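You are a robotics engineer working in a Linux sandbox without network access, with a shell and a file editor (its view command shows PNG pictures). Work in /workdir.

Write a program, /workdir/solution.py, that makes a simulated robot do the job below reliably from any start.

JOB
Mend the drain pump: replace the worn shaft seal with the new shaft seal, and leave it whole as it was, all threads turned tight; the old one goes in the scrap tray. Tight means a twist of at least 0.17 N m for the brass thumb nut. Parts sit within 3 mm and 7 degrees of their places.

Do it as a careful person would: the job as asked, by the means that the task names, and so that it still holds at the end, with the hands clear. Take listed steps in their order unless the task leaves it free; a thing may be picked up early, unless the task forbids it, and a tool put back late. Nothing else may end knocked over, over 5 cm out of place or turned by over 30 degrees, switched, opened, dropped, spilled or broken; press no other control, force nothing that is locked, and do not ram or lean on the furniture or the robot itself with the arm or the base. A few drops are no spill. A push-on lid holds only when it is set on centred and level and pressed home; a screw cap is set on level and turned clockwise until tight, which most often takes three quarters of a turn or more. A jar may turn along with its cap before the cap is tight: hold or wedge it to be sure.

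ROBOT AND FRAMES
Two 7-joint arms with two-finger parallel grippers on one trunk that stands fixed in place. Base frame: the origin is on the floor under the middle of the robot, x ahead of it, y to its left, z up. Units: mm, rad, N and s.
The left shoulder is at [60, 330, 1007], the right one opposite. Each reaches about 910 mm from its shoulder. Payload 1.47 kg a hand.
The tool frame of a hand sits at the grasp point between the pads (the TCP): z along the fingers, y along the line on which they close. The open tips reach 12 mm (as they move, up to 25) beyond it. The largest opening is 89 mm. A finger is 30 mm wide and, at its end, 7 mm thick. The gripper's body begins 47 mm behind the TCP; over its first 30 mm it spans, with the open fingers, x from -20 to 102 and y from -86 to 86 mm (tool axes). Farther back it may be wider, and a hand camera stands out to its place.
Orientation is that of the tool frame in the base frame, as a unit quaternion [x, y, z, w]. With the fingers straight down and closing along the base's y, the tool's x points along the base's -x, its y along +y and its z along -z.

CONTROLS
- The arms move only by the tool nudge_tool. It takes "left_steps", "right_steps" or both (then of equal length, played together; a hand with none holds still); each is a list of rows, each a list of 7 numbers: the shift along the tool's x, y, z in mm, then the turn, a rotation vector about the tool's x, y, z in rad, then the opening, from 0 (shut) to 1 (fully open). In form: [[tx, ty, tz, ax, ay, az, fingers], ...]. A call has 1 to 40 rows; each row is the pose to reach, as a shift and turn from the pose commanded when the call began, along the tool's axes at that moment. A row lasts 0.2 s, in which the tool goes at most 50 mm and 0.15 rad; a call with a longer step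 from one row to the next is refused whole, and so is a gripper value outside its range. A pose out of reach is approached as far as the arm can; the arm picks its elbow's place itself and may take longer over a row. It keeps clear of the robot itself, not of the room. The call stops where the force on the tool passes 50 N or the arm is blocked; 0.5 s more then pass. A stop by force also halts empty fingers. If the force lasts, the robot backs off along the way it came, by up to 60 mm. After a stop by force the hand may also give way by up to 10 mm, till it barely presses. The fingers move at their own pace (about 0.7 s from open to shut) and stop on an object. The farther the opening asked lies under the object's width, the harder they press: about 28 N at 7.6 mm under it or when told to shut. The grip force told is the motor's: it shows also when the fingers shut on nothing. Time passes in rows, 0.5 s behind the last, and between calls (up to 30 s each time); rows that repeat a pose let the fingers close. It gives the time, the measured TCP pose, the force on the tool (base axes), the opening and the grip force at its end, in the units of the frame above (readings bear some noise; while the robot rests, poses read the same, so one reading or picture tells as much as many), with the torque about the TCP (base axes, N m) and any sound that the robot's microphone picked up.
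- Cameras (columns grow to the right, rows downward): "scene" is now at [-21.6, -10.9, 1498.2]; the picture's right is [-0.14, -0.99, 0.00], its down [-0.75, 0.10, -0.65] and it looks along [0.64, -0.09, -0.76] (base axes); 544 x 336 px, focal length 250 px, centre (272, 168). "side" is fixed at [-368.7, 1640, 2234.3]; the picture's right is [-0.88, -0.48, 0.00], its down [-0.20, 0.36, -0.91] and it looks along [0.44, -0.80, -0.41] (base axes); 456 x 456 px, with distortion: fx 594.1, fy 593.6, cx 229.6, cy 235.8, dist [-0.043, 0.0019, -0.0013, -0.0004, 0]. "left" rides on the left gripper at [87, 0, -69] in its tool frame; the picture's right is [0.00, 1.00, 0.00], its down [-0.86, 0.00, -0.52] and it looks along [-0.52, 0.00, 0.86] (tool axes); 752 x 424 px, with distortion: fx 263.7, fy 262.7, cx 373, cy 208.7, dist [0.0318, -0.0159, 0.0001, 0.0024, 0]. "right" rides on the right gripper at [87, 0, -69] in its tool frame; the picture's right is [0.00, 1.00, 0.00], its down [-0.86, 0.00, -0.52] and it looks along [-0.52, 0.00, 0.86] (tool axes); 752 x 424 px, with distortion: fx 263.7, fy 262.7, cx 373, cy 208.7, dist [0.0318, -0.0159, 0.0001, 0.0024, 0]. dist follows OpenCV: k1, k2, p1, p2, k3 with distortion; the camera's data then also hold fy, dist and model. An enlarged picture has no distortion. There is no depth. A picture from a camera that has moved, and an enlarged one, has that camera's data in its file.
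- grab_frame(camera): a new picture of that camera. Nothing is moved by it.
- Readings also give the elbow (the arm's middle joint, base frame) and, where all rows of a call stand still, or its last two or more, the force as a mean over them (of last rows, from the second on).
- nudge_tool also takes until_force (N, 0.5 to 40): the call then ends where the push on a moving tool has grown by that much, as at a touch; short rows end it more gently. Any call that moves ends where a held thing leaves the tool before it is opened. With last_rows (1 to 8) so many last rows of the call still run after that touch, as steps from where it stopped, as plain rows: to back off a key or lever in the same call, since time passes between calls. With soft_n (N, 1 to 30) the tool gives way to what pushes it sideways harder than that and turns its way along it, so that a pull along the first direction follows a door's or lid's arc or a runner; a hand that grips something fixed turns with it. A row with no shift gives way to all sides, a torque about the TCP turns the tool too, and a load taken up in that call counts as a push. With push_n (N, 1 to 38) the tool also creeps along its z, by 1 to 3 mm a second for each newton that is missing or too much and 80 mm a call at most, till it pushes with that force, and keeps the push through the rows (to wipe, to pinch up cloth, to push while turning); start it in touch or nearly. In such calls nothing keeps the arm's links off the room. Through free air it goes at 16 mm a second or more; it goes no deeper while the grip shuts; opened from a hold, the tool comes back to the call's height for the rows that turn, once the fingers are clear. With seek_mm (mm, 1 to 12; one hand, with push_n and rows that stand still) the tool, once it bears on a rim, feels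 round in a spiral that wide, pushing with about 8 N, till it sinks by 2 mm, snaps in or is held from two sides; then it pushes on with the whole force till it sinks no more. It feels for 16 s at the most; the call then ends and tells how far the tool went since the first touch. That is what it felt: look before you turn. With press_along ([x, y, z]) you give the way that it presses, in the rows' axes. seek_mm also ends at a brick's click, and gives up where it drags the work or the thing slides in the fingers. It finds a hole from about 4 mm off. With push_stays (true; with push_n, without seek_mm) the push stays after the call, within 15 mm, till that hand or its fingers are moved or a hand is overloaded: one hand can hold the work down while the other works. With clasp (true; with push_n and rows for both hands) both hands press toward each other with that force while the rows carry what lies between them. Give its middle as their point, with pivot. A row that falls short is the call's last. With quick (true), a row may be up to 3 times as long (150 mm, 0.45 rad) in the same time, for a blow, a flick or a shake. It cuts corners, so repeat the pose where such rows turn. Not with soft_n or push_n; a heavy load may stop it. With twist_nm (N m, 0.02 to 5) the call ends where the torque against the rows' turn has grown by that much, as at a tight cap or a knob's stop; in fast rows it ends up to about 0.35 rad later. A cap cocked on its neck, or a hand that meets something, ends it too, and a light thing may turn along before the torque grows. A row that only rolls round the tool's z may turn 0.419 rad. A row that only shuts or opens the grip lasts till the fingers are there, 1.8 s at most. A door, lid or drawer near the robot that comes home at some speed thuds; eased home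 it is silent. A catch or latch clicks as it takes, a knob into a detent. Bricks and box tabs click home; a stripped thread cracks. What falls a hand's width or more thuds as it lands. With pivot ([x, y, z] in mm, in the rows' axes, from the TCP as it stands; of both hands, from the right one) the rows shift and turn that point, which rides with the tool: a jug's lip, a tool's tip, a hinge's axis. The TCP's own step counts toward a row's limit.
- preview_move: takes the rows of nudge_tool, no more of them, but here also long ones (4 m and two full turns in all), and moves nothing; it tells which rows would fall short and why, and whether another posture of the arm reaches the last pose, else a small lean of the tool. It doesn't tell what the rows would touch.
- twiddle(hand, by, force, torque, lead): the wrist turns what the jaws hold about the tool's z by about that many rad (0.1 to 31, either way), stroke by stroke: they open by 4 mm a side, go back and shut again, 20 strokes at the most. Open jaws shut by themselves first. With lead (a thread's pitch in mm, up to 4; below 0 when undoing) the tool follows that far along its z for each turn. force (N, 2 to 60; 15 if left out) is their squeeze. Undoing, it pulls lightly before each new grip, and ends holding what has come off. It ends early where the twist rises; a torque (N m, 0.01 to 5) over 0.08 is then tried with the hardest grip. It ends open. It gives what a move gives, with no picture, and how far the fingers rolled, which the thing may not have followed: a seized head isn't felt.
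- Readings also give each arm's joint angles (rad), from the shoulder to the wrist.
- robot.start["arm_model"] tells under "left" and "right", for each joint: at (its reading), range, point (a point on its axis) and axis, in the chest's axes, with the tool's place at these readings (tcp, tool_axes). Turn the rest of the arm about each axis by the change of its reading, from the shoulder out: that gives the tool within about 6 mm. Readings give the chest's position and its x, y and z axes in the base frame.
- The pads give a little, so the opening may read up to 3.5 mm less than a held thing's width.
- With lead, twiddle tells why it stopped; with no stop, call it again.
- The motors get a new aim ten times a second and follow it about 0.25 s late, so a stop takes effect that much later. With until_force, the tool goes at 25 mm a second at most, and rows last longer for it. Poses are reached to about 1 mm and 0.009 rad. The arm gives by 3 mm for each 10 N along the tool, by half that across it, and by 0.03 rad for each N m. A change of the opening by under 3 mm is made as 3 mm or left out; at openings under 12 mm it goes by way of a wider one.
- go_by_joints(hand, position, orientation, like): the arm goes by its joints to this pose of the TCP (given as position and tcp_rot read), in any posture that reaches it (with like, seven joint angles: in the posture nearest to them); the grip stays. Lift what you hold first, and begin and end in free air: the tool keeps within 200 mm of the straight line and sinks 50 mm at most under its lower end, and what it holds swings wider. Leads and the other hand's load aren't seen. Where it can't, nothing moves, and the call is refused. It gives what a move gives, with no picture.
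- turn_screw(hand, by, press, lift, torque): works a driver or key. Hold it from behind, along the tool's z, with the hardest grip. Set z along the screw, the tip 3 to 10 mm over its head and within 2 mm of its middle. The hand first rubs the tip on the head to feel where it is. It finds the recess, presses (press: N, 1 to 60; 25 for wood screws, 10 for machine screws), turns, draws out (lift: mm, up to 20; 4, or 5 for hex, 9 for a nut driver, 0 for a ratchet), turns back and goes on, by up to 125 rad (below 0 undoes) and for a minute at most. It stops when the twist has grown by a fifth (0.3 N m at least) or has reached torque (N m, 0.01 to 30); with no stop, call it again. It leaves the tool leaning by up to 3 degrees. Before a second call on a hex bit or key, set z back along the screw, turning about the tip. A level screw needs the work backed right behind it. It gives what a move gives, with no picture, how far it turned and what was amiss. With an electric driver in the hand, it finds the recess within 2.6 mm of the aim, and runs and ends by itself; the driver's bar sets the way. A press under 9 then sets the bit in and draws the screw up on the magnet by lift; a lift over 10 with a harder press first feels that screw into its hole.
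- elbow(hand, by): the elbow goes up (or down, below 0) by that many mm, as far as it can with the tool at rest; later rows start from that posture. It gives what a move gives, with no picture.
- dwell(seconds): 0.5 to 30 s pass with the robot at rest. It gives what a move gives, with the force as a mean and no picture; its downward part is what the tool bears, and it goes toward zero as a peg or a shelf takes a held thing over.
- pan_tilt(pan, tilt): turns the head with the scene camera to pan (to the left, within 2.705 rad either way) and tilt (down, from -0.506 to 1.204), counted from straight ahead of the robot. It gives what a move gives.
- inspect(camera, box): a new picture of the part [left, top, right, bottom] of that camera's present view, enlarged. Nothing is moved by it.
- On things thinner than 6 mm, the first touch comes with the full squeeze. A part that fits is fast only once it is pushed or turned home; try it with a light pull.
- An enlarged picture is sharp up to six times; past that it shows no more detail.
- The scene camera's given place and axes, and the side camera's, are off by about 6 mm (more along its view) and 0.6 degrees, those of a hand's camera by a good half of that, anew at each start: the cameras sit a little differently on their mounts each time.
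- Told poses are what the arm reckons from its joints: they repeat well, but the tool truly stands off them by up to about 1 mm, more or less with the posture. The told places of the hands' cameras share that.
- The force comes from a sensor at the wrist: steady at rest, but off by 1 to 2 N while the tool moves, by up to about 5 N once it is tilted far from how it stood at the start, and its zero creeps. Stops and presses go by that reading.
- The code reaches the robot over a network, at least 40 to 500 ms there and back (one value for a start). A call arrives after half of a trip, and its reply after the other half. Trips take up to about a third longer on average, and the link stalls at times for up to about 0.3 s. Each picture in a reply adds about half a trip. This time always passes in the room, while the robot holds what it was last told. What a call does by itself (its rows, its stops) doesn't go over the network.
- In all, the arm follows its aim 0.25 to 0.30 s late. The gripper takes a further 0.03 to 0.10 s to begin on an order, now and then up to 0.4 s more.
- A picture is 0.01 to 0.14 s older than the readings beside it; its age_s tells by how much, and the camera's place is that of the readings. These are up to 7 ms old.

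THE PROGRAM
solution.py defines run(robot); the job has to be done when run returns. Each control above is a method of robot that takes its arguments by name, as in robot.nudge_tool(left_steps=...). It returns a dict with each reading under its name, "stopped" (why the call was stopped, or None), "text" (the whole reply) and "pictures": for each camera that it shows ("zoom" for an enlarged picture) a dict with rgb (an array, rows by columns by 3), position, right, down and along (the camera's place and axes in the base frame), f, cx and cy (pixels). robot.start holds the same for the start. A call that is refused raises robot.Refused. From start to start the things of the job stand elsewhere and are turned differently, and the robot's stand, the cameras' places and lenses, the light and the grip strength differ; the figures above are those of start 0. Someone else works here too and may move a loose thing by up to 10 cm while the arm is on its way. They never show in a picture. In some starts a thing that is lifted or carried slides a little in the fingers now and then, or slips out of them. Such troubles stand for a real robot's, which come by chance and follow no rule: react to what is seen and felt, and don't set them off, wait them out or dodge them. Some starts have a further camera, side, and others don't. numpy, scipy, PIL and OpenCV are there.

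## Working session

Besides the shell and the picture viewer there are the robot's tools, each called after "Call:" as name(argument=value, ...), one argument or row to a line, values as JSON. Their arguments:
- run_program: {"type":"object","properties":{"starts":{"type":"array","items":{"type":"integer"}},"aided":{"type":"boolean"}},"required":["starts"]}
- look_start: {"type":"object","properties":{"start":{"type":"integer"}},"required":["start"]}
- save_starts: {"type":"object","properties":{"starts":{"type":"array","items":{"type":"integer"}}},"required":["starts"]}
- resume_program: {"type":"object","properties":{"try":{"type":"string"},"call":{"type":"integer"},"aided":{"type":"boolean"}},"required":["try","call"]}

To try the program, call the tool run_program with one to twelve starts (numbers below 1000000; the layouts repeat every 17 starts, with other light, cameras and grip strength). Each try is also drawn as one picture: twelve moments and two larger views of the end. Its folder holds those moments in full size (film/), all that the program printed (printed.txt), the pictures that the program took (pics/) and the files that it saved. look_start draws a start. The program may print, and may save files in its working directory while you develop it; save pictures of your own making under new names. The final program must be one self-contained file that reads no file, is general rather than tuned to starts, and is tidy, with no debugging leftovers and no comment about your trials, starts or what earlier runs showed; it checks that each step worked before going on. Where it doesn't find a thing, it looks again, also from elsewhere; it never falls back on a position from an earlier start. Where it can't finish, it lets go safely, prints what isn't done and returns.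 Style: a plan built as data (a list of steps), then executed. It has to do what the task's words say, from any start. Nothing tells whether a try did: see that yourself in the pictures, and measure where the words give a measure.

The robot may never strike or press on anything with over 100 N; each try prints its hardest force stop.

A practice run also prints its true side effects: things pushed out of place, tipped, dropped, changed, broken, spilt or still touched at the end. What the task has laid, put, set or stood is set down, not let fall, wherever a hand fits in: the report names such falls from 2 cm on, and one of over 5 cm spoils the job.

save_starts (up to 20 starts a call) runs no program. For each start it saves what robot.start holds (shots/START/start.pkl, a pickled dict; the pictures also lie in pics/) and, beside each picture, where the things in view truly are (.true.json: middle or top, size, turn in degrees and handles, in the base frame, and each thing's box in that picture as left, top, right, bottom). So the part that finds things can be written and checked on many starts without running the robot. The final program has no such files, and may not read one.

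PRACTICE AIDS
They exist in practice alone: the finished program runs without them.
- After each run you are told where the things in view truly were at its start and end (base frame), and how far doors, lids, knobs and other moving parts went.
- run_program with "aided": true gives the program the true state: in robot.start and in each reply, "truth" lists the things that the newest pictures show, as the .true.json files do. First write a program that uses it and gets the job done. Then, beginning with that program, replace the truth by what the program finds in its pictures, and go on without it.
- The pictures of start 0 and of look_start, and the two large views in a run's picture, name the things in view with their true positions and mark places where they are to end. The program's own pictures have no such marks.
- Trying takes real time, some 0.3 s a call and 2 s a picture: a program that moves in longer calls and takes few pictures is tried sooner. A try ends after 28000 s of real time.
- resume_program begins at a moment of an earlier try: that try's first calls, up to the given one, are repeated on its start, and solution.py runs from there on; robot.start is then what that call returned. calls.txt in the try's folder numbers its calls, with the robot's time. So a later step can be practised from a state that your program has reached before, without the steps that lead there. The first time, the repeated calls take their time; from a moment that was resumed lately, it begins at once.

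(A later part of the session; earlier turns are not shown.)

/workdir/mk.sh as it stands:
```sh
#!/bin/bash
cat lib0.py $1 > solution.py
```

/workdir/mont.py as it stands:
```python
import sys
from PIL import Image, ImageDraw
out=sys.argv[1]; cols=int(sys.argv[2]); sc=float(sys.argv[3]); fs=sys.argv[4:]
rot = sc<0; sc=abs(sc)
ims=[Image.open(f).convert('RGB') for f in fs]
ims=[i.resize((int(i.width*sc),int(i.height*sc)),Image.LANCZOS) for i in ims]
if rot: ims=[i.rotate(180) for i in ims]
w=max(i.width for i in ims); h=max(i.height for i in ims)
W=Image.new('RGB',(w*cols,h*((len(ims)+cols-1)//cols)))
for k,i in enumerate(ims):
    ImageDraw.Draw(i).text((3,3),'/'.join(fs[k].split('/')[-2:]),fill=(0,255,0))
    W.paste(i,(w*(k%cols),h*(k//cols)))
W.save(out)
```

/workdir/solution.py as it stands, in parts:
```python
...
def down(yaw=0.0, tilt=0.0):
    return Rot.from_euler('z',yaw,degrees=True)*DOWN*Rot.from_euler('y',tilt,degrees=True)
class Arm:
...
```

View /workdir/tmp/a.png

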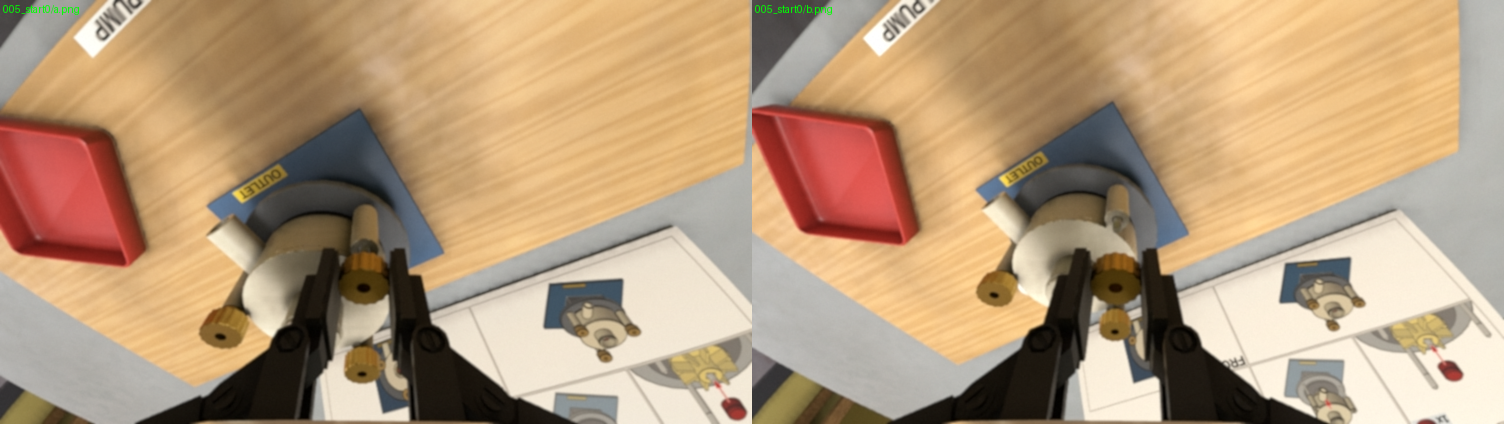

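```bash
cd /workdir; cat > lib0.py <<'E'
import numpy as np, cv2, pickle, time
from scipy.spatial.transform import Rotation as Rot
from PIL import Image
np.set_printoptions(precision=2,suppress=True,linewidth=200)
DOWN=Rot.from_quat([0,1,0,0])
UP=np.array([0,0,1.0])
def down(yaw=0.0, tilt=0.0):
    return Rot.from_euler('z',yaw,degrees=True)*DOWN*Rot.from_euler('y',-tilt,degrees=True)
def tip(w): return float(np.interp(w,[0,10,25,40,60,89],[24.3,25,25,23.9,21.2,12.2]))
class Arm:
    def __init__(s,robot,side,S):
        s.r=robot; s.side=side; s.S=S; s.g=min(1,s.S['last'][side+'_grip_width']/88.8)
        if s.S['last'][side+'_finger_force']>5: s.g=0
        s.ap,s.aR=s.p,s.R
    @property
    def p(s): return np.array(s.S['last'][s.side+'_position'],float)
    @property
    def R(s): return Rot.from_quat(s.S['last'][s.side+'_tcp_rot'])
    @property
    def F(s): return np.array(s.S['last'].get(s.side+'_mean force',s.S['last'][s.side+'_contact_force']),float)
    @property
    def T(s): return np.array(s.S['last'][s.side+'_ft_torque'],float)
    @property
    def w(s): return s.S['last'][s.side+'_grip_width']
    def call(s,name,**k):
        r=getattr(s.r,name)(**k); 
        if s.side+'_position' in r: s.S['last']=r
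        return r
    def show(s,tag=''):
        L=s.S['last']; d=s.side
        e=(s.R*DOWN.inv()).as_euler('xyz',degrees=True)
        print(tag,'t',L['time'],'p',s.p,'e',e.round(1),'F',s.F,'T',s.T,'w',s.w,'ff',L[d+'_finger_force'],'j7',L[d+'_joint angles'][6],(L['stopped'] or '')[:110])
    def play(s,poses,**k):
        rows=[[*map(float,s.aR.inv().apply(p-s.ap)),*map(float,(s.aR.inv()*R).as_rotvec()),float(g)] for p,R,g in poses]
        r=s.call('nudge_tool',**{s.side+'_steps':rows},**k)
        s.g=poses[-1][2]
        if r['stopped'] or 'push_n' in k or 'soft_n' in k: s.ap,s.aR=s.p,s.R
        else: s.ap,s.aR=poses[-1][0],poses[-1][1]
        return r
    def go(s,p=None,R=None,g=None,step=40,hold=1,**k):
        p0,R0=s.ap,s.aR
        p=p0 if p is None else np.array(p,float); R=R0 if R is None else R
        g=s.g if g is None else g
        w=(R0.inv()*R).as_rotvec()
        n=int(max(1,np.ceil(np.linalg.norm(p-p0)/step),np.ceil(np.linalg.norm(w)/0.14)))
        poses=[(p0+(p-p0)*i/n,R0*Rot.from_rotvec(w*i/n),g) for i in range(1,n+1)]
        poses+=[poses[-1]]*hold
        return s.play(poses[:40],**k)
    def sync(s): s.ap,s.aR=s.p,s.R
    def settle(s,p,R,n=3,tol=0.2,log=False):
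        p=np.array(p,float); s.go(p,R)
        for i in range(n):
            e=p-s.p; w=(R*s.R.inv()).as_rotvec()
            if log: print('    err',e,np.degrees(w))
            if np.linalg.norm(e)<tol and np.linalg.norm(w)<0.004: break
            s.sync(); s.go(p,R)
        s.ap,s.aR=p,R
def save(pic,name):
    Image.fromarray(np.asarray(pic['rgb'],np.uint8)).save(name+'.png')
    pickle.dump(pic,open(name+'.pkl','wb'))
def short(r):
    keys=('time','left_position','left_tcp_rot','left_contact','left_ft','left_grip_w','left_finger_f','left_joint a','left_elbow','right_position','right_tcp_rot','right_contact','right_ft','right_grip_w','right_finger_f','right_joint a','right_elbow','chest','head','left_mean','right_mean')
    print('   >>',' | '.join(l for l in r['text'].split('\n') if not l.startswith(keys)))
def truth(robot,*names,cam='scene'):
    r=robot.grab_frame(camera=cam)
    for t in r['truth']:
        if any(n in t['name'] for n in names): print('      T',t['name'],t.get('centre'),t['size'],t['yaw'],t.get('tilt'))
    return r
def about(c,p,R,deg,dz=0):
    Q=Rot.from_euler('z',deg,degrees=True)
    return c+Q.apply(p-c)+UP*dz,Q*R
def zoom(robot,cam,name,box=(276,190,476,340)):
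    r=robot.inspect(camera=cam,box=list(box)); save(r['pictures']['zoom'],name); return r
E
cat > e1.py <<'E'
def run(robot):
    S={'last':robot.start}
    L=Arm(robot,'left',S); R=Arm(robot,'right',S)
    R.go([366,-300,1100])
    for p in ([540,250,800],[560,200,900],[642,80,900],[665,30,900]):
        L.settle(p,down(0),n=5,tol=0.1,log=True); print()
    L.go(g=0.42)
    az=-24.4
    R0=down(az,15); c=np.array([720,30,836.0]); p0=c-R0.apply([0,0,25])
    L.go(p0+[0,0,40],R0)
    p,Q=about(c,p0,R0,-35)
    L.settle(p+[0,0,30],Q); L.go(p,step=10); L.settle(p,Q,log=True); L.show('at')
    zoom(robot,'left','a')
    L.go(g=0,hold=3); L.show('shut')
    for a in (-30,-25,-20,-10,0,10,20,35):
        L.go(*about(c,p0,R0,a),hold=2); L.show(str(a))
    truth(robot,'nut',cam='left')
    L.go(g=0.4,hold=2); L.show('open')
    dz=0.2
    for k in range(5):
        L.play([(*about(c,p0,R0,a,dz),0.4) for a in np.linspace(35,-35,11)[1:]]+[(*about(c,p0,R0,-35,dz),0.4)]+[(*about(c,p0,R0,-35,dz),0.0)]*2); L.show('shut')
        L.play([(*about(c,p0,R0,a,dz+(a+35)/360),0.0) for a in list(np.linspace(-35,35,11)[1:])+[35,35]]); L.show('turned'); dz+=70/360
        L.go(g=0.4,hold=0); L.show('open')
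    truth(robot,'nut',cam='left')
E
./mk.sh e1.py
```

```text
(no output)
```

Call:
run_program(
  starts=[0],
  aided=true,
)

```text
start 0: the program ran to its end; ended at 97 s after 64 calls; force stops 0; side effects: none; picture: runs/006_start0/film.png
truly, at the start (base frame, mm): new shaft seal middle [709.0, -82.0, 748.0], turned -113.0 degrees; back plate middle [665.0, 30.0, 798.0], turned -90.0 degrees; pump cover middle [661.0, 30.0, 824.0], turned -90.0 degrees; brass thumb nut middle [720.0, 30.0, 840.0], turned -90.0 degrees; brass thumb nut middle [642.0, 80.0, 840.0], turned -90.0 degrees; brass thumb nut middle [642.0, -20.0, 840.0], turned -90.0 degrees; scrap tray top [519.0, -139.0, 744.0], turned -40.0 degrees; scrap tray middle [519.0, -139.0, 752.0], turned -40.0 degrees; pump kit board middle [620.0, 30.0, 735.0], turned -90.0 degrees; pump motor middle [665.0, 30.0, 792.0], turned -90.0 degrees
truly, at the end (base frame, mm): new shaft seal middle [709.0, -82.0, 748.0], turned -113.0 degrees; back plate middle [665.0, 30.0, 798.0], turned -90.0 degrees; pump cover middle [660.0, 30.0, 824.0], turned -90.0 degrees; impeller cap middle [665.0, 30.0, 835.0], turned -90.0 degrees; brass thumb nut middle [720.0, 30.0, 841.0], turned -30.0 degrees; brass thumb nut middle [642.0, 80.0, 840.0], turned -90.0 degrees; brass thumb nut middle [642.0, -20.0, 840.0], turned -90.0 degrees; scrap tray top [519.0, -139.0, 744.0], turned -40.0 degrees; pump motor middle [665.0, 30.0, 792.0], turned -90.0 degrees; pump kit board middle [620.0, 30.0, 735.0], turned -90.0 degrees; leaflet middle [927.0, 98.0, 863.0], turned -91.0 degrees; scrap tray middle [519.0, -139.0, 752.0], turned -40.0 degrees; valve kit board middle [905.0, 254.0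, 551.0], turned -90.0 degrees
3.16  0.32] T [-0.06 -0.04 -0.03] w 24.3 ff 27.5 j7 -1.799 
      T brass thumb nut [720.0, 30.0, 840.0] [25.0, 25.0, 16.0] -21.0 0
      T brass thumb nut [642.0, 80.0, 840.0] [25.0, 25.0, 16.0] -90.0 0
      T brass thumb nut [642.0, -20.0, 840.0] [25.0, 25.0, 16.0] -90.0 0
open t 57.6 p [713.8  26.8 864.7] e [ -0.1 -15.1  23.2] F [-0.3   0.87  0.22] T [-0.08 -0.04 -0.03] w 35.5 ff 0.0 j7 -1.798 
shut t 61.4 p [716.   34.2 864.4] e [  0.1 -15.4 -47.2] F [-0.03 -0.49  0.18] T [ 0.07 -0.01 -0.01] w 24.8 ff 28.4 j7 -3.061 
turned t 64.4 p [714.3  27.5 864.6] e [  0.1 -15.3  23. ] F [0.08 2.25 0.82] T [-0.03 -0.07  0.02] w 24.8 ff 28.2 j7 -1.801 
open t 65.4 p [714.1  26.7 864.6] e [ -0.4 -15.1  23.1] F [-0.37  0.85  0.45] T [-0.05 -0.04 -0.02] w 36.0 ff 0.2 j7 -1.799 
shut t 69.3 p [715.8  34.1 864.7] e [  0.2 -15.3 -47. ] F [ 0.05 -0.19  0.16] T [ 0.12 -0.04  0.01] w 24.8 ff 27.6 j7 -3.058 
turned t 72.3 p [714.6  27.4 864.9] e [ -0.1 -15.4  23.1] F [0.2  2.44 0.56] T [-0.14 -0.03 -0.02] w 24.8 ff 27.7 j7 -1.798 
open t 73.4 p [713.9  26.4 864.8] e [ -0.1 -15.4  23.1] F [-0.33  1.35  0.33] T [-0.06 -0.07 -0.02] w 35.5 ff 0.2 j7 -1.796 
shut t 77.0 p [715.7  34.4 864.5] e [  0.2 -15.3 -46.7] F [ 0.55 -0.34  0.03] T [ 0.06 -0.03  0.  ] w 24.3 ff 27.5 j7 -3.051 
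turned t 80.0 p [714.4  27.4 864.5] e [ -0.1 -15.3  23.2] F [0.   2.78 0.1 ] T [-0.16 -0.06  0.  ] w 24.3 ff 27.8 j7 -1.794 
open t 81.1 p [713.3  26.6 864.9] e [ -0.1 -15.3  23.2] F [-0.28  1.11  0.3 ] T [-0.06 -0.07 -0.02] w 35.5 ff 0.1 j7 -1.792 
shut t 84.8 p [715.6  34.4 864.5] e [  0.2 -15.3 -47.1] F [ 0.22 -0.61  0.01] T [ 0.05 -0.03 -0.02] w 24.8 ff 27.7 j7 -3.06 
turned t 87.8 p [714.4  27.5 864.9] e [  0.  -15.3  23.2] F [0.38 2.14 0.58] T [-0.05 -0.12 -0.01] w 24.8 ff 27.6 j7 -1.796 
open t 88.8 p [713.9  26.2 865. ] e [ -0.2 -15.2  23.2] F [-0.26  0.86  0.12] T [-0.07 -0.07 -0.04] w 36.0 ff 0.2 j7 -1.796 
shut t 92.7 p [715.8  34.2 865.6] e [  0.1 -15.2 -47.1] F [ 0.61 -0.27 -0.09] T [ 0.11 -0.03 -0.01] w 24.8 ff 27.8 j7 -3.06 
turned t 95.7 p [714.5  27.5 865.6] e [ -0.1 -15.2  23.1] F [-0.02  2.33  0.71] T [-0.08 -0.08  0.  ] w 24.8 ff 28.3 j7 -1.801 
open t 96.8 p [713.8  26.3 865.5] e [ -0.  -15.2  22.9] F [-0.34  0.94  0.15] T [-0.06 -0.06 -0.03] w 36.0 ff 0.0 j7 -1.799 
      T brass thumb nut [720.0, 30.0, 841.0] [25.0, 25.0, 16.0] -30.0 0
      T brass thumb nut [642.0, 80.0, 840.0] [25.0, 25.0, 16.0] -90.0 0
      T brass thumb nut [642.0, -20.0, 840.0] [25.0, 25.0, 16.0] -90.0 0
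```

```bash
cd /workdir; cat $(ls -d runs/* | tail -1)/printed.txt
```

```text
    err [ 0.1 -0.6 -0.2] [ 0.   -0.11  0.  ]
    err [0.4 0.8 0. ] [0. 0. 0.]
    err [ 0.4 -0.4 -0.1] [0. 0. 0.]
    err [-0.8 -0.3 -0.2] [0. 0. 0.]
    err [0.5 0.7 0.8] [0. 0. 0.]

    err [-0.4 -0.5 -0.6] [0. 0. 0.]
    err [ 0.   0.3 -0.1] [0. 0. 0.]
    err [ 0.   0.2 -0.1] [0. 0. 0.]
    err [-0.3 -0.7  0.7] [0. 0. 0.]
    err [ 0.   0.5 -0.4] [0. 0. 0.]

    err [ 1.   0.2 -0.2] [0. 0. 0.]
    err [-0.2 -0.7  0.3] [0. 0. 0.]
    err [-0.2  0.1  0.1] [0. 0. 0.]
    err [-0.1  0.1  0.1] [0. 0. 0.]
    err [-0.2  0.   0.1] [0. 0. 0.]

    err [ 0.2 -0.2 -0.4] [-0.11  0.    0.  ]
    err [ 0.3 -0.2 -0.2] [0. 0. 0.]
    err [-0.7 -0.1  0. ] [0. 0. 0.]
    err [ 0.5  1.3 -0.5] [0. 0. 0.]
    err [ 0.2 -1.4  1.1] [0. 0. 0.]

    err [ 1.41  1.47 -3.95] [  0.18   0.17 -13.05]
    err [ 1.31  1.47 -4.05] [  0.19   0.07 -12.52]
    err [ 1.31  1.47 -3.95] [  0.19   0.07 -12.52]
at t 43.1 p [715.3  34.1 864.2] e [ -0.1 -15.2 -46.9] F [ 0.1 -0.6  0.1] T [0.09 0.02 0.01] w 37.1 ff 0.1 j7 -3.058 
shut t 45.2 p [715.7  34.4 864.2] e [ -0.1 -15.2 -46.9] F [0.71 0.   0.17] T [ 0.17 -0.14  0.11] w 24.3 ff 27.7 j7 -3.058 
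-30 t 46.4 p [715.3  34.  864.2] e [  0.  -15.2 -41.8] F [ 0.86 -0.01  0.42] T [0.01 0.1  0.07] w 24.3 ff 27.4 j7 -2.957 
-25 t 47.7 p [715.   33.7 864.2] e [ -0.  -15.2 -36.9] F [-0.05  0.06  0.28] T [-0.01  0.11  0.05] w 24.3 ff 27.8 j7 -2.857 
-20 t 48.9 p [714.9  33.1 864.3] e [  0.  -15.2 -31.9] F [-1.08  1.54  0.3 ] T [0.07 0.03 0.01] w 24.3 ff 27.9 j7 -2.758 
-10 t 50.3 p [714.5  32.2 864.2] e [  0.1 -15.2 -22. ] F [-0.27  2.39  0.36] T [0.06 0.01 0.  ] w 24.3 ff 28.1 j7 -2.566 
0 t 51.8 p [714.2  31.2 864.3] e [  0.2 -15.2 -11.7] F [0.07 2.5  0.49] T [-0.02  0.02  0.  ] w 24.3 ff 27.5 j7 -2.374 
10 t 53.2 p [713.8  30.  864.2] e [  0.  -15.2  -2.1] F [-0.05  1.83  0.27] T [-0.01  0.   -0.01] w 24.3 ff 28.4 j7 -2.203 
20 t 54.6 p [714.1  28.9 864.5] e [  0.  -15.2   8.3] F [0.04 2.54 0.35] T [-0.02 -0.05  0.01] w 24.3 ff 27.5 j7 -2.03 
35 t 56.1 p [714.6  27.6 864.4] e [ -0.1 -15.1  23.2] F [-0.2   3.16  0.32] T [-0.06 -0.04 -0.03] w 24.3 ff 27.5 j7 -1.799 
      T brass thumb nut [720.0, 30.0, 840.0] [25.0, 25.0, 16.0] -21.0 0
      T brass thumb nut [642.0, 80.0, 840.0] [25.0, 25.0, 16.0] -90.0 0
      T brass thumb nut [642.0, -20.0, 840.0] [25.0, 25.0, 16.0] -90.0 0
open t 57.6 p [713.8  26.8 864.7] e [ -0.1 -15.1  23.2] F [-0.3   0.87  0.22] T [-0.08 -0.04 -0.03] w 35.5 ff 0.0 j7 -1.798 
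shut t 61.4 p [716.   34.2 864.4] e [  0.1 -15.4 -47.2] F [-0.03 -0.49  0.18] T [ 0.07 -0.01 -0.01] w 24.8 ff 28.4 j7 -3.061 
turned t 64.4 p [714.3  27.5 864.6] e [  0.1 -15.3  23. ] F [0.08 2.25 0.82] T [-0.03 -0.07  0.02] w 24.8 ff 28.2 j7 -1.801 
open t 65.4 p [714.1  26.7 864.6] e [ -0.4 -15.1  23.1] F [-0.37  0.85  0.45] T [-0.05 -0.04 -0.02] w 36.0 ff 0.2 j7 -1.799 
shut t 69.3 p [715.8  34.1 864.7] e [  0.2 -15.3 -47. ] F [ 0.05 -0.19  0.16] T [ 0.12 -0.04  0.01] w 24.8 ff 27.6 j7 -3.058 
turned t 72.3 p [714.6  27.4 864.9] e [ -0.1 -15.4  23.1] F [0.2  2.44 0.56] T [-0.14 -0.03 -0.02] w 24.8 ff 27.7 j7 -1.798 
open t 73.4 p [713.9  26.4 864.8] e [ -0.1 -15.4  23.1] F [-0.33  1.35  0.33] T [-0.06 -0.07 -0.02] w 35.5 ff 0.2 j7 -1.796 
shut t 77.0 p [715.7  34.4 864.5] e [  0.2 -15.3 -46.7] F [ 0.55 -0.34  0.03] T [ 0.06 -0.03  0.  ] w 24.3 ff 27.5 j7 -3.051 
turned t 80.0 p [714.4  27.4 864.5] e [ -0.1 -15.3  23.2] F [0.   2.78 0.1 ] T [-0.16 -0.06  0.  ] w 24.3 ff 27.8 j7 -1.794 
open t 81.1 p [713.3  26.6 864.9] e [ -0.1 -15.3  23.2] F [-0.28  1.11  0.3 ] T [-0.06 -0.07 -0.02] w 35.5 ff 0.1 j7 -1.792 
shut t 84.8 p [715.6  34.4 864.5] e [  0.2 -15.3 -47.1] F [ 0.22 -0.61  0.01] T [ 0.05 -0.03 -0.02] w 24.8 ff 27.7 j7 -3.06 
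turned t 87.8 p [714.4  27.5 864.9] e [  0.  -15.3  23.2] F [0.38 2.14 0.58] T [-0.05 -0.12 -0.01] w 24.8 ff 27.6 j7 -1.796 
open t 88.8 p [713.9  26.2 865. ] e [ -0.2 -15.2  23.2] F [-0.26  0.86  0.12] T [-0.07 -0.07 -0.04] w 36.0 ff 0.2 j7 -1.796 
shut t 92.7 p [715.8  34.2 865.6] e [  0.1 -15.2 -47.1] F [ 0.61 -0.27 -0.09] T [ 0.11 -0.03 -0.01] w 24.8 ff 27.8 j7 -3.06 
turned t 95.7 p [714.5  27.5 865.6] e [ -0.1 -15.2  23.1] F [-0.02  2.33  0.71] T [-0.08 -0.08  0.  ] w 24.8 ff 28.3 j7 -1.801 
open t 96.8 p [713.8  26.3 865.5] e [ -0.  -15.2  22.9] F [-0.34  0.94  0.15] T [-0.06 -0.06 -0.03] w 36.0 ff 0.0 j7 -1.799 
      T brass thumb nut [720.0, 30.0, 841.0] [25.0, 25.0, 16.0] -30.0 0
      T brass thumb nut [642.0, 80.0, 840.0] [25.0, 25.0, 16.0] -90.0 0
      T brass thumb nut [642.0, -20.0, 840.0] [25.0, 25.0, 16.0] -90.0 0
```

```bash
cd /workdir; for d in runs/*; do echo $d; stat -c '%y %n' $d/solution.py $d/printed.txt $d/film.png $d/pics/000_left.png| cut -c12-19,36-; done; stat -c '%y %n' e1.py
```

```text
runs/002_start0
12:58:33 runs/002_start0/solution.py
12:58:44 runs/002_start0/printed.txt
00:00:00 runs/002_start0/film.png
00:00:00 runs/002_start0/pics/000_left.png
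runs/003_start0
12:59:38 runs/003_start0/solution.py
12:59:55 runs/003_start0/printed.txt
00:00:00 runs/003_start0/film.png
00:00:00 runs/003_start0/pics/000_left.png
runs/004_start0
13:01:28 runs/004_start0/solution.py
13:04:01 runs/004_start0/printed.txt
00:00:00 runs/004_start0/film.png
00:00:00 runs/004_start0/pics/000_left.png
runs/005_start0
13:05:39 runs/005_start0/solution.py
13:16:53 runs/005_start0/printed.txt
00:00:00 runs/005_start0/film.png
runs/006_start0
13:39:13 runs/006_start0/solution.py
13:42:20 runs/006_start0/printed.txt
00:00:00 runs/006_start0/film.png
00:00:00 runs/006_start0/pics/000_left.png
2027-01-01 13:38:42.550170993 +0000 e1.pystat: cannot statx 'runs/005_start0/pics/000_left.png': No such file or directory
```

```bash
cd /workdir; python3 - <<'E'
s=open('lib0.py').read()
s=s.replace("DOWN*Rot.from_euler('y',-tilt,degrees=True)","DOWN*Rot.from_euler('y',tilt,degrees=True)")
s=s.replace("    def sync(s)","""    def roll_rows(s,a0,a1,z0,z1,g,step=23.5):
        n=int(np.ceil(abs(a1-a0)/step))
        return [[0,0,-float(z0+(z1-z0)*i/n),0,0,-float(np.radians(a0+(a1-a0)*i/n)),g] for i in range(1,n+1)]
    def raw(s,rows,**k):
        r=s.call('nudge_tool',**{s.side+'_steps':rows},**k); s.g=rows[-1][6]
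        if r['stopped']: s.sync()
        else: s.ap=s.ap+s.aR.apply(rows[-1][:3]); s.aR=s.aR*Rot.from_rotvec(rows[-1][3:6])
        return r
    def roll(s,a): return s.raw(s.roll_rows(0,a,0,0,s.g))
    @property
    def j7(s): return s.S['last'][s.side+'_joint angles'][6]
    def sync(s)""")
open('lib0.py','w').write(s)
E
cat > e1.py <<'E'
def park(L,spot,part_bottom):
    # part_bottom: z of the part's foot in its place, relative to tcp
    p=L.ap.copy(); L.go([*spot,p[2]]); z=740-part_bottom
    L.go([*spot,z+4]); L.go([*spot,z-3],step=1.5,until_force=2,hold=0); L.show('set down')
    L.go(g=(L.w+14)/88.8,hold=1); L.go(L.ap+[0,0,45])
def run(robot):
    S={'last':robot.start}
    L=Arm(robot,'left',S); R=Arm(robot,'right',S)
    P=np.array([665,30.0])
    R.go([366,-300,1100])
    L.go([600,100,980],g=0.42); L.roll(170); L.show()
    OP,SH=34/88.8,16/88.8
    for i,(xy,spot) in enumerate([((642,80),(-170,130)),((642,-20),(-170,190))]):
        L.go([*xy,900],down(170),g=0.42); L.show()
        L.go([*xy,859.5],step=20)
        L.roll(np.degrees(-2.85-L.j7)); L.show()
        first=True; a=0
        for k in range(10):
            rows=[]
            if not first:
                rows+=[[0,0,0,0,0,0,OP]]+[[0,0,1.5,0,0,0,OP]]+L.roll_rows(0,-325,-1.5,-1.5,OP); a0=-325; z0=-1.5
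            else: a0=0; z0=0
            rows+=[[0,0,-z0,0,0,-float(np.radians(a0)),SH]]
            rows+=L.roll_rows(a0,a0+325,z0,z0,SH)
            rows+=[[0,0,-(z0+0.9+1.5),0,0,rows[-1][5],SH]]*3
            L.raw(rows); L.show('stroke %d'%k); first=False
            if L.F[2]>-2: break
        truth(robot,'nut',cam='left')
        L.go(L.ap+[0,0,25],step=10); L.show(); L.roll(-130); L.go(R=down(170)); zoom(robot,'left','held%d'%i)
        bottom=L.p[2]; park(L,P+spot,832-859.5)
        zoom(robot,'left','parked%d'%i,(276,130,476,290))
        L.go(L.ap+[0,0,90])
    az=-24.4; A=45
    R0=down(180+az,15); c=np.array([720,30,836.0]); p0=c-R0.apply([0,0,25])
    L.go(p0+[0,0,40],R0,g=0.42)
    p,Q=about(c,p0,R0,-A); L.go(p+[0,0,30],Q); L.go(p,step=15); L.show()
    z=0
    for k in range(32):
        poses=[]
        if k: poses+=[(L.ap,L.aR,OP)]+[(*about(c,p0,R0,a,z),OP) for a in np.linspace(A,-A,7)[1:]]
        poses+=[(*about(c,p0,R0,-A,z),SH)]
        poses+=[(*about(c,p0,R0,a,z),SH) for a in np.linspace(-A,A,7)[1:]]
        z+=2*A/360
        poses+=[(*about(c,p0,R0,A,z+1.5),SH)]*3
        L.play(poses,quick=True); L.show('stroke %d'%k)
        if L.F[2]>-2 and k>3: break
    truth(robot,'nut',cam='left')
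    L.go(L.ap+[0,0,25],step=10); L.go(R=R0); zoom(robot,'left','held2')
    park(L,P+(-170,250),832-p0[2]); zoom(robot,'left','parked2',(276,130,476,290))
    L.go(L.ap+[0,0,100]); L.go([*P,910],down(170),g=0.6); zoom(robot,'left','cover',(226,110,526,330))
    truth(robot,'nut','cover')
E
./mk.sh e1.py
```

```text
(no output)
```

Call:
run_program(
  starts=[0],
  aided=true,
)

```text
start 0: the program ran to its end; ended at 108 s after 58 calls; force stops 0; side effects: none; picture: runs/007_start0/film.png
truly, at the start (base frame, mm): new shaft seal middle [709.0, -82.0, 748.0], turned -113.0 degrees; back plate middle [665.0, 30.0, 798.0], turned -90.0 degrees; pump cover middle [661.0, 30.0, 824.0], turned -90.0 degrees; brass thumb nut middle [720.0, 30.0, 840.0], turned -90.0 degrees; brass thumb nut middle [642.0, 80.0, 840.0], turned -90.0 degrees; brass thumb nut middle [642.0, -20.0, 840.0], turned -90.0 degrees; scrap tray top [519.0, -139.0, 744.0], turned -40.0 degrees; scrap tray middle [519.0, -139.0, 752.0], turned -40.0 degrees; pump kit board middle [620.0, 30.0, 735.0], turned -90.0 degrees; pump motor middle [665.0, 30.0, 792.0], turned -90.0 degrees
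truly, at the end (base frame, mm): new shaft seal middle [709.0, -82.0, 748.0], turned -113.0 degrees; back plate middle [662.0, 71.0, 798.0], turned -71.0 degrees; pump cover middle [658.0, 69.0, 824.0], turned -71.0 degrees; impeller cap middle [662.0, 71.0, 835.0], turned -71.0 degrees; brass thumb nut middle [714.0, 88.0, 840.0], turned -71.0 degrees; brass thumb nut middle [624.0, 111.0, 841.0], turned 50.0 degrees; brass thumb nut middle [656.0, 16.0, 840.0], turned -69.0 degrees; scrap tray top [519.0, -139.0, 744.0], turned -40.0 degrees; pump motor middle [662.0, 71.0, 792.0], turned -71.0 degrees; pump kit board middle [620.0, 30.0, 735.0], turned -90.0 degrees; scrap tray middle [519.0, -139.0, 752.0], turned -40.0 degrees; leaflet middle [927.0, 98.0, 863.0], turned -91.0 degrees
 on the tool changed by as much as was asked; the commanded pose now li
 t 41.7 p [641.5 -20.3 900.3] e [  0.2   0.  170.1] F [0.3 0.2 0.4] T [-0.02  0.04 -0.01] w 37.6 ff 0.0 j7 0.183 
 t 45.4 p [637.8 -24.6 859.8] e [-0.1  0.1 -3.3] F [-7.9 -1.9  2.1] T [0.05 0.04 0.22] w 37.1 ff 0.1 j7 -2.66 
stroke 0 t 49.8 p [642.1 -20.  861.7] e [  0.    0.  -38.2] F [-0.09  0.09  0.12] T [-0.01 -0.04 -0.01] w 16.0 ff 0.1 j7 2.69 
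      T brass thumb nut [714.0, 88.0, 840.0] [25.0, 25.0, 16.0] -71.0 0
      T brass thumb nut [624.0, 111.0, 841.0] [25.0, 25.0, 16.0] 50.0 0
      T brass thumb nut [656.0, 16.0, 840.0] [25.0, 25.0, 16.0] -69.0 0
 t 51.4 p [642.  -20.1 886.9] e [  0.    0.  -38.2] F [ 0.1  0.  -0.2] T [ 0.    0.01 -0.01] w 16.0 ff 0.0 j7 2.705 
set down t 60.9 p [494.5 219.9 765.2] e [ -0.1  -0.  170.1] F [-0.1  0.1  0. ] T [-0.01 -0.04 -0.01] w 16.0 ff 0.1 j7 -0.258 stopped in row 5 (left hand): the force on the tool changed by as much as was asked; the commanded pose now li
 t 70.8 p [717.9  35.9 860.2] e [ -0.1  15.  110.5] F [ 0.2 -0.9  0.1] T [0.14 0.03 0.  ] w 37.1 ff 0.1 j7 -1.082 
stroke 0 t 73.9 p [713.5  26.9 862.4] e [   0.    15.1 -159.4] F [-0.33  0.49  0.1 ] T [-0.07 -0.07 -0.03] w 16.0 ff 0.1 j7 0.62 
stroke 1 t 78.3 p [714.   27.7 862.6] e [   0.3   14.9 -159.6] F [-0.47  0.48  0.15] T [-0.08 -0.05 -0.03] w 16.0 ff 0.1 j7 0.616 
stroke 2 t 82.8 p [714.1  27.3 862.3] e [   0.    15.1 -159.6] F [-0.43  0.25  0.06] T [-0.06 -0.08 -0.01] w 16.0 ff 0.0 j7 0.611 
stroke 3 t 87.4 p [714.3  27.8 863.5] e [   0.2   15.  -159.4] F [-0.38  0.23  0.03] T [-0.03 -0.06 -0.03] w 16.0 ff 0.1 j7 0.616 
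stroke 4 t 91.8 p [713.7  27.2 863.5] e [   0.1   15.1 -159.3] F [-0.33  0.44  0.03] T [-0.08 -0.05 -0.03] w 16.0 ff 0.1 j7 0.618 
      T brass thumb nut [714.0, 88.0, 840.0] [25.0, 25.0, 16.0] -71.0 0
      T brass thumb nut [624.0, 111.0, 841.0] [25.0, 25.0, 16.0] 50.0 0
      T brass thumb nut [656.0, 16.0, 840.0] [25.0, 25.0, 16.0] -69.0 0
set down t 101.2 p [495.5 280.2 767.9] e [  0.   15.1 155.5] F [-0.4 -0.2  0. ] T [ 0.04 -0.07  0.01] w 16.0 ff 0.1 j7 -1.108 stopped in row 4 (left hand): the force on the tool changed by as much as was asked; the commanded pose now li
      T pump cover [658.0, 69.0, 824.0] [116.0, 135.0, 60.0] -71.0 0
      T brass thumb nut [714.0, 88.0, 840.0] [25.0, 25.0, 16.0] -71.0 0
      T brass thumb nut [624.0, 111.0, 841.0] [25.0, 25.0, 16.0] 50.0 0
      T brass thumb nut [656.0, 16.0, 840.0] [25.0, 25.0, 16.0] -69.0 0
```

```bash
cd /workdir; cat $(ls -d runs/* | tail -1)/printed.txt | head -50
```

```text
 t 6.3 p [600.3 100.8 980.2] e [ -0.    0.1 170.4] F [-0.2  0.3  0. ] T [-0.04 -0.04  0.  ] w 37.1 ff 0.1 j7 0.04 
 t 7.7 p [641.3  80.2 899.2] e [ -0.    0.1 170.1] F [ 0.  -0.3  0.5] T [ 0.04 -0.01 -0.01] w 37.1 ff 0.0 j7 -0.005 
 t 11.3 p [641.6  80.3 859.4] e [-0.  -0.2  7.6] F [-0.1  0.2 -0.2] T [-0.02 -0.02  0.  ] w 37.1 ff 0.1 j7 -2.637 
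stroke 0 t 15.8 p [641.9  79.9 860.1] e [ -0.    0.1 -27.2] F [ 1.01  0.24 -3.89] T [-0.05 -0.07  0.03] w 24.8 ff 26.7 j7 2.642 
stroke 1 t 24.4 p [642.3  79.9 861.6] e [  0.    0.  -27.2] F [ 0.26 -0.56 -1.69] T [-0.02 -0.02  0.01] w 24.3 ff 27.6 j7 2.642 
      T brass thumb nut [720.0, 30.0, 840.0] [25.0, 25.0, 16.0] -90.0 0
      T brass thumb nut [642.0, 80.0, 842.0] [25.0, 25.0, 16.0] -161.0 0
      T brass thumb nut [642.0, -20.0, 840.0] [25.0, 25.0, 16.0] -90.0 0
 t 26.0 p [641.7  79.8 886.4] e [  0.4   0.2 -27.3] F [  0.4  -0.6 -16.6] T [ 0.11 -0.11 -0.05] w 24.8 ff 28.2 j7 2.66 
set down t 35.3 p [495.1 160.3 765.3] e [  0.2   0.  170. ] F [-0.1  0.3  0.1] T [-0.03 -0.02  0.  ] w 16.3 ff 0.1 j7 -0.126 stopped in row 5 (left hand): the force on the tool changed by as much as was asked; the commanded pose now li
 t 41.7 p [641.5 -20.3 900.3] e [  0.2   0.  170.1] F [0.3 0.2 0.4] T [-0.02  0.04 -0.01] w 37.6 ff 0.0 j7 0.183 
 t 45.4 p [637.8 -24.6 859.8] e [-0.1  0.1 -3.3] F [-7.9 -1.9  2.1] T [0.05 0.04 0.22] w 37.1 ff 0.1 j7 -2.66 
stroke 0 t 49.8 p [642.1 -20.  861.7] e [  0.    0.  -38.2] F [-0.09  0.09  0.12] T [-0.01 -0.04 -0.01] w 16.0 ff 0.1 j7 2.69 
      T brass thumb nut [714.0, 88.0, 840.0] [25.0, 25.0, 16.0] -71.0 0
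      T brass thumb nut [624.0, 111.0, 841.0] [25.0, 25.0, 16.0] 50.0 0
      T brass thumb nut [656.0, 16.0, 840.0] [25.0, 25.0, 16.0] -69.0 0
 t 51.4 p [642.  -20.1 886.9] e [  0.    0.  -38.2] F [ 0.1  0.  -0.2] T [ 0.    0.01 -0.01] w 16.0 ff 0.0 j7 2.705 
set down t 60.9 p [494.5 219.9 765.2] e [ -0.1  -0.  170.1] F [-0.1  0.1  0. ] T [-0.01 -0.04 -0.01] w 16.0 ff 0.1 j7 -0.258 stopped in row 5 (left hand): the force on the tool changed by as much as was asked; the commanded pose now li
 t 70.8 p [717.9  35.9 860.2] e [ -0.1  15.  110.5] F [ 0.2 -0.9  0.1] T [0.14 0.03 0.  ] w 37.1 ff 0.1 j7 -1.082 
stroke 0 t 73.9 p [713.5  26.9 862.4] e [   0.    15.1 -159.4] F [-0.33  0.49  0.1 ] T [-0.07 -0.07 -0.03] w 16.0 ff 0.1 j7 0.62 
stroke 1 t 78.3 p [714.   27.7 862.6] e [   0.3   14.9 -159.6] F [-0.47  0.48  0.15] T [-0.08 -0.05 -0.03] w 16.0 ff 0.1 j7 0.616 
stroke 2 t 82.8 p [714.1  27.3 862.3] e [   0.    15.1 -159.6] F [-0.43  0.25  0.06] T [-0.06 -0.08 -0.01] w 16.0 ff 0.0 j7 0.611 
stroke 3 t 87.4 p [714.3  27.8 863.5] e [   0.2   15.  -159.4] F [-0.38  0.23  0.03] T [-0.03 -0.06 -0.03] w 16.0 ff 0.1 j7 0.616 
stroke 4 t 91.8 p [713.7  27.2 863.5] e [   0.1   15.1 -159.3] F [-0.33  0.44  0.03] T [-0.08 -0.05 -0.03] w 16.0 ff 0.1 j7 0.618 
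      T brass thumb nut [714.0, 88.0, 840.0] [25.0, 25.0, 16.0] -71.0 0
      T brass thumb nut [624.0, 111.0, 841.0] [25.0, 25.0, 16.0] 50.0 0
      T brass thumb nut [656.0, 16.0, 840.0] [25.0, 25.0, 16.0] -69.0 0
set down t 101.2 p [495.5 280.2 767.9] e [  0.   15.1 155.5] F [-0.4 -0.2  0. ] T [ 0.04 -0.07  0.01] w 16.0 ff 0.1 j7 -1.108 stopped in row 4 (left hand): the force on the tool changed by as much as was asked; the commanded pose now li
      T pump cover [658.0, 69.0, 824.0] [116.0, 135.0, 60.0] -71.0 0
      T brass thumb nut [714.0, 88.0, 840.0] [25.0, 25.0, 16.0] -71.0 0
      T brass thumb nut [624.0, 111.0, 841.0] [25.0, 25.0, 16.0] 50.0 0
      T brass thumb nut [656.0, 16.0, 840.0] [25.0, 25.0, 16.0] -69.0 0
```

```bash
cd /workdir; d=runs/007_start0; python3 mont.py tmp/a.png 2 0.8 $d/held0.png $d/cover.png; head -22 $d/calls.txt | tr '\n' ';'
```

```text
1 1.8 s nudge_tool;2 4.0 s nudge_tool;3 6.3 s nudge_tool;4 7.7 s nudge_tool;5 9.1 s nudge_tool;6 11.3 s nudge_tool;7 15.8 s nudge_tool;8 24.4 s nudge_tool;9 24.5 s grab_frame;10 26.0 s nudge_tool;11 27.8 s nudge_tool;12 29.9 s nudge_tool;13 30.0 s inspect;14 31.7 s nudge_tool;15 33.3 s nudge_tool;16 35.3 s nudge_tool;17 36.5 s nudge_tool;18 37.8 s nudge_tool;19 37.9 s inspect;20 39.5 s nudge_tool;21 41.7 s nudge_tool;22 43.1 s nudge_tool;
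```

View /workdir/tmp/a.png

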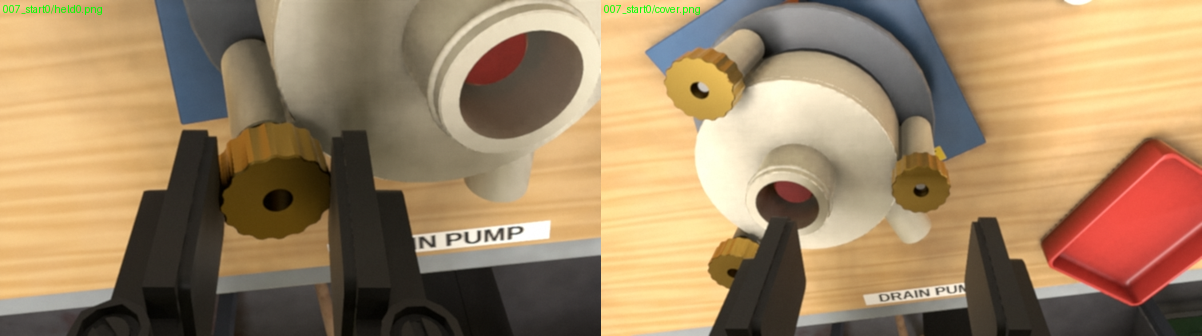

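```bash
cd /workdir; cat > e1.py <<'E'
def park(L,spot,part_bottom):
    p=L.ap.copy(); L.go([*spot,p[2]]); z=740-part_bottom
    L.go([*spot,z+4]); L.go([*spot,z-3],step=1.5,until_force=2,hold=0); L.show('set down'); 
    L.go(g=(L.w+14)/88.8,hold=1); L.go(L.ap+[0,0,45])
OP,SH=34/88.8,16/88.8
def undo(L,xy,z,turns,first):
    for k in range(10):
        rows=[]; dz=z+turns-L.ap[2]
        if not first:
            rows+=[[0,0,0,0,0,0,OP]]+L.roll_rows(0,-330,dz,dz,OP); a0=-330
        else: a0=0
        rows+=[[0,0,-dz,0,0,-float(np.radians(a0)),SH]]
        rows+=L.roll_rows(a0,a0+330,dz,dz,SH); turns+=330/360
        test=turns>5.4
        if test: rows+=[[0,0,-(dz+0.9+3),0,0,rows[-1][5],SH]]*3
        L.raw(rows); L.show('turns %.2f'%turns); first=False
        if test and L.F[2]>-1.5: break
def run(robot):
    S={'last':robot.start}
    L=Arm(robot,'left',S); R=Arm(robot,'right',S)
    P=np.array([665,30.0]); L.ap=np.array([642,80,862.8])
    for i,(xy,spot) in enumerate([((642,80),(-170,130)),((642,-20),(-170,190))]):
        if i:
            L.go([*xy,900],down(170),g=0.42); L.show()
            L.go([*xy,859.5],step=20)
            L.roll(-165); L.show()
        undo(L,xy,859.5,0 if i else 1.8,i==1)
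        truth(robot,'nut',cam='left')
        L.go(L.ap+[0,0,25],step=10); L.show(); L.roll(-160); L.go(R=down(170)); zoom(robot,'left','held%d'%i)
        park(L,P+spot,832-859.5)
        zoom(robot,'left','parked%d'%i,(276,130,476,290))
        L.go(L.ap+[0,0,90])
    az=-24.4; A=50
    R0=down(180+az,15); c=np.array([720,30,836.0]); p0=c-R0.apply([0,0,25])
    L.go(p0+[0,0,40],R0,g=0.42)
    p,Q=about(c,p0,R0,-A); L.go(p+[0,0,30],Q); L.go(p,step=15); L.show()
    z=0
    for k in range(32):
        poses=[]
        if k: poses+=[(L.ap,L.aR,OP)]+[(*about(c,p0,R0,a,z),OP) for a in np.linspace(A,-A,6)[1:]]
        poses+=[(*about(c,p0,R0,-A,z),SH)]
        poses+=[(*about(c,p0,R0,a,z),SH) for a in np.linspace(-A,A,6)[1:]]
        z+=2*A/360; test=z>5.9
        if test: poses+=[(*about(c,p0,R0,A,z+3),SH)]*3
        L.play(poses,quick=True); L.show('turns %.2f'%z)
        if test and L.F[2]>-1.5: break
    truth(robot,'nut',cam='left')
    L.go(L.ap+[0,0,25],step=10); L.go(R=R0); zoom(robot,'left','held2')
    park(L,P+(-170,250),832-p0[2]); zoom(robot,'left','parked2',(276,130,476,290))
    L.go(L.ap+[0,0,100]); L.go([*P,910],down(170),g=0.6); zoom(robot,'left','cover',(226,110,526,330))
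    truth(robot,'nut','cover')
E
./mk.sh e1.py
```

```text
(no output)
```

Call:
resume_program(
  try="007_start0",
  call=8,
  aided=true,
)

```text
start 0: the program crashed; ended at 57 s after 5 calls; force stops 0; side effects: pump nut2 is still touched; picture: runs/008_start0/film.png
truly, at the start (base frame, mm): new shaft seal middle [709.0, -82.0, 748.0], turned -113.0 degrees; back plate middle [665.0, 30.0, 798.0], turned -90.0 degrees; pump cover middle [661.0, 30.0, 824.0], turned -90.0 degrees; brass thumb nut middle [720.0, 30.0, 840.0], turned -90.0 degrees; brass thumb nut middle [642.0, 80.0, 840.0], turned -90.0 degrees; brass thumb nut middle [642.0, -20.0, 840.0], turned -90.0 degrees; scrap tray top [519.0, -139.0, 744.0], turned -40.0 degrees; scrap tray middle [519.0, -139.0, 752.0], turned -40.0 degrees; pump kit board middle [620.0, 30.0, 735.0], turned -90.0 degrees; pump motor middle [665.0, 30.0, 792.0], turned -90.0 degrees
truly, at the end (base frame, mm): new shaft seal middle [709.0, -82.0, 748.0], turned -113.0 degrees; back plate middle [665.0, 30.0, 798.0], turned -90.0 degrees; pump cover middle [660.0, 30.0, 824.0], turned -90.0 degrees; brass thumb nut middle [720.0, 30.0, 840.0], turned -90.0 degrees; brass thumb nut middle [642.0, 80.0, 845.0], turned 79.0 degrees; brass thumb nut middle [642.0, -20.0, 840.0], turned -90.0 degrees; scrap tray top [519.0, -139.0, 744.0], turned -40.0 degrees; pump motor middle [665.0, 30.0, 792.0], turned -90.0 degrees; pump kit board middle [620.0, 30.0, 735.0], turned -90.0 degrees; scrap tray middle [519.0, -139.0, 752.0], turned -40.0 degrees; leaflet middle [927.0, 98.0, 863.0], turned -91.0 degrees; valve kit board middle [905.0, 254.0, 551.0], turned -90.0 degrees
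turns 2.72 t 32.2 p [641.4  80.3 862. ] e [  0.2  -0.1 -27.2] F [-1.1  0.2  2.2] T [-0.03  0.05 -0.02] w 24.0 ff 27.5 j7 2.646 
turns 3.63 t 40.3 p [642.1  80.  863. ] e [  0.   -0.1 -27. ] F [-0.6  0.3  2. ] T [-0.01 -0.02 -0.01] w 24.0 ff 27.3 j7 2.646 
turns 4.55 t 48.1 p [641.5  80.3 864.4] e [  0.1  -0.1 -27. ] F [-0.9  0.7  1.8] T [ 0.02 -0.01  0.01] w 24.3 ff 26.7 j7 2.646 
turns 5.47 t 56.5 p [642.3  79.8 865.4] e [  0.    0.  -27.1] F [ 1.34 -0.47 -3.67] T [ 0.03 -0.12 -0.01] w 24.0 ff 27.5 j7 2.646 
Traceback (most recent call last):
  File "solution.py", line 111, in run
    undo(L,xy,859.5,0 if i else 1.8,i==1)
    ~~~~^^^^^^^^^^^^^^^^^^^^^^^^^^^^^^^^^
  File "solution.py", line 100, in undo
    L.raw(rows); L.show('turns %.2f'%turns); first=False
    ~~~~~^^^^^^
  File "solution.py", line 53, in raw
    r=s.call('nudge_tool',**{s.side+'_steps':rows},**k); s.g=rows[-1][6]
  File "solution.py", line 26, in call
    r=getattr(s.r,name)(**k);
Refused: row 2 steps farther than a row can; nothing moved
```

```bash
cd /workdir; cat $(ls -d runs/* | tail -1)/printed.txt | head -42 | cut -c1-170
```

```text
turns 2.72 t 32.2 p [641.4  80.3 862. ] e [  0.2  -0.1 -27.2] F [-1.1  0.2  2.2] T [-0.03  0.05 -0.02] w 24.0 ff 27.5 j7 2.646 
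turns 3.63 t 40.3 p [642.1  80.  863. ] e [  0.   -0.1 -27. ] F [-0.6  0.3  2. ] T [-0.01 -0.02 -0.01] w 24.0 ff 27.3 j7 2.646 
turns 4.55 t 48.1 p [641.5  80.3 864.4] e [  0.1  -0.1 -27. ] F [-0.9  0.7  1.8] T [ 0.02 -0.01  0.01] w 24.3 ff 26.7 j7 2.646 
turns 5.47 t 56.5 p [642.3  79.8 865.4] e [  0.    0.  -27.1] F [ 1.34 -0.47 -3.67] T [ 0.03 -0.12 -0.01] w 24.0 ff 27.5 j7 2.646 
Traceback (most recent call last):
  File "solution.py", line 111, in run
    undo(L,xy,859.5,0 if i else 1.8,i==1)
    ~~~~^^^^^^^^^^^^^^^^^^^^^^^^^^^^^^^^^
  File "solution.py", line 100, in undo
    L.raw(rows); L.show('turns %.2f'%turns); first=False
    ~~~~~^^^^^^
  File "solution.py", line 53, in raw
    r=s.call('nudge_tool',**{s.side+'_steps':rows},**k); s.g=rows[-1][6]
  File "solution.py", line 26, in call
    r=getattr(s.r,name)(**k);
Refused: row 2 steps farther than a row can; nothing moved
```

```bash
cd /workdir; python3 - <<'E'
s=open('e1.py').read()
s=s.replace("rows+=[[0,0,0,0,0,0,OP]]+L.roll_rows","rows+=[[0,0,0,0,0,0,OP],[0,0,-dz,0,0,0,OP]]+L.roll_rows")
s=s.replace("L.ap=np.array([642,80,862.8])","L.ap=np.array([642,80,868.0])").replace("0 if i else 1.8","0 if i else 5.47").replace("0.9+3)","0.9+4)").replace("z+3)","z+4)")
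open('e1.py','w').write(s)
E
./mk.sh e1.py; cat runs/008_start0/calls.txt | tail -3
```

```text
10 40.3 s nudge_tool
11 48.1 s nudge_tool
12 56.5 s nudge_tool
```

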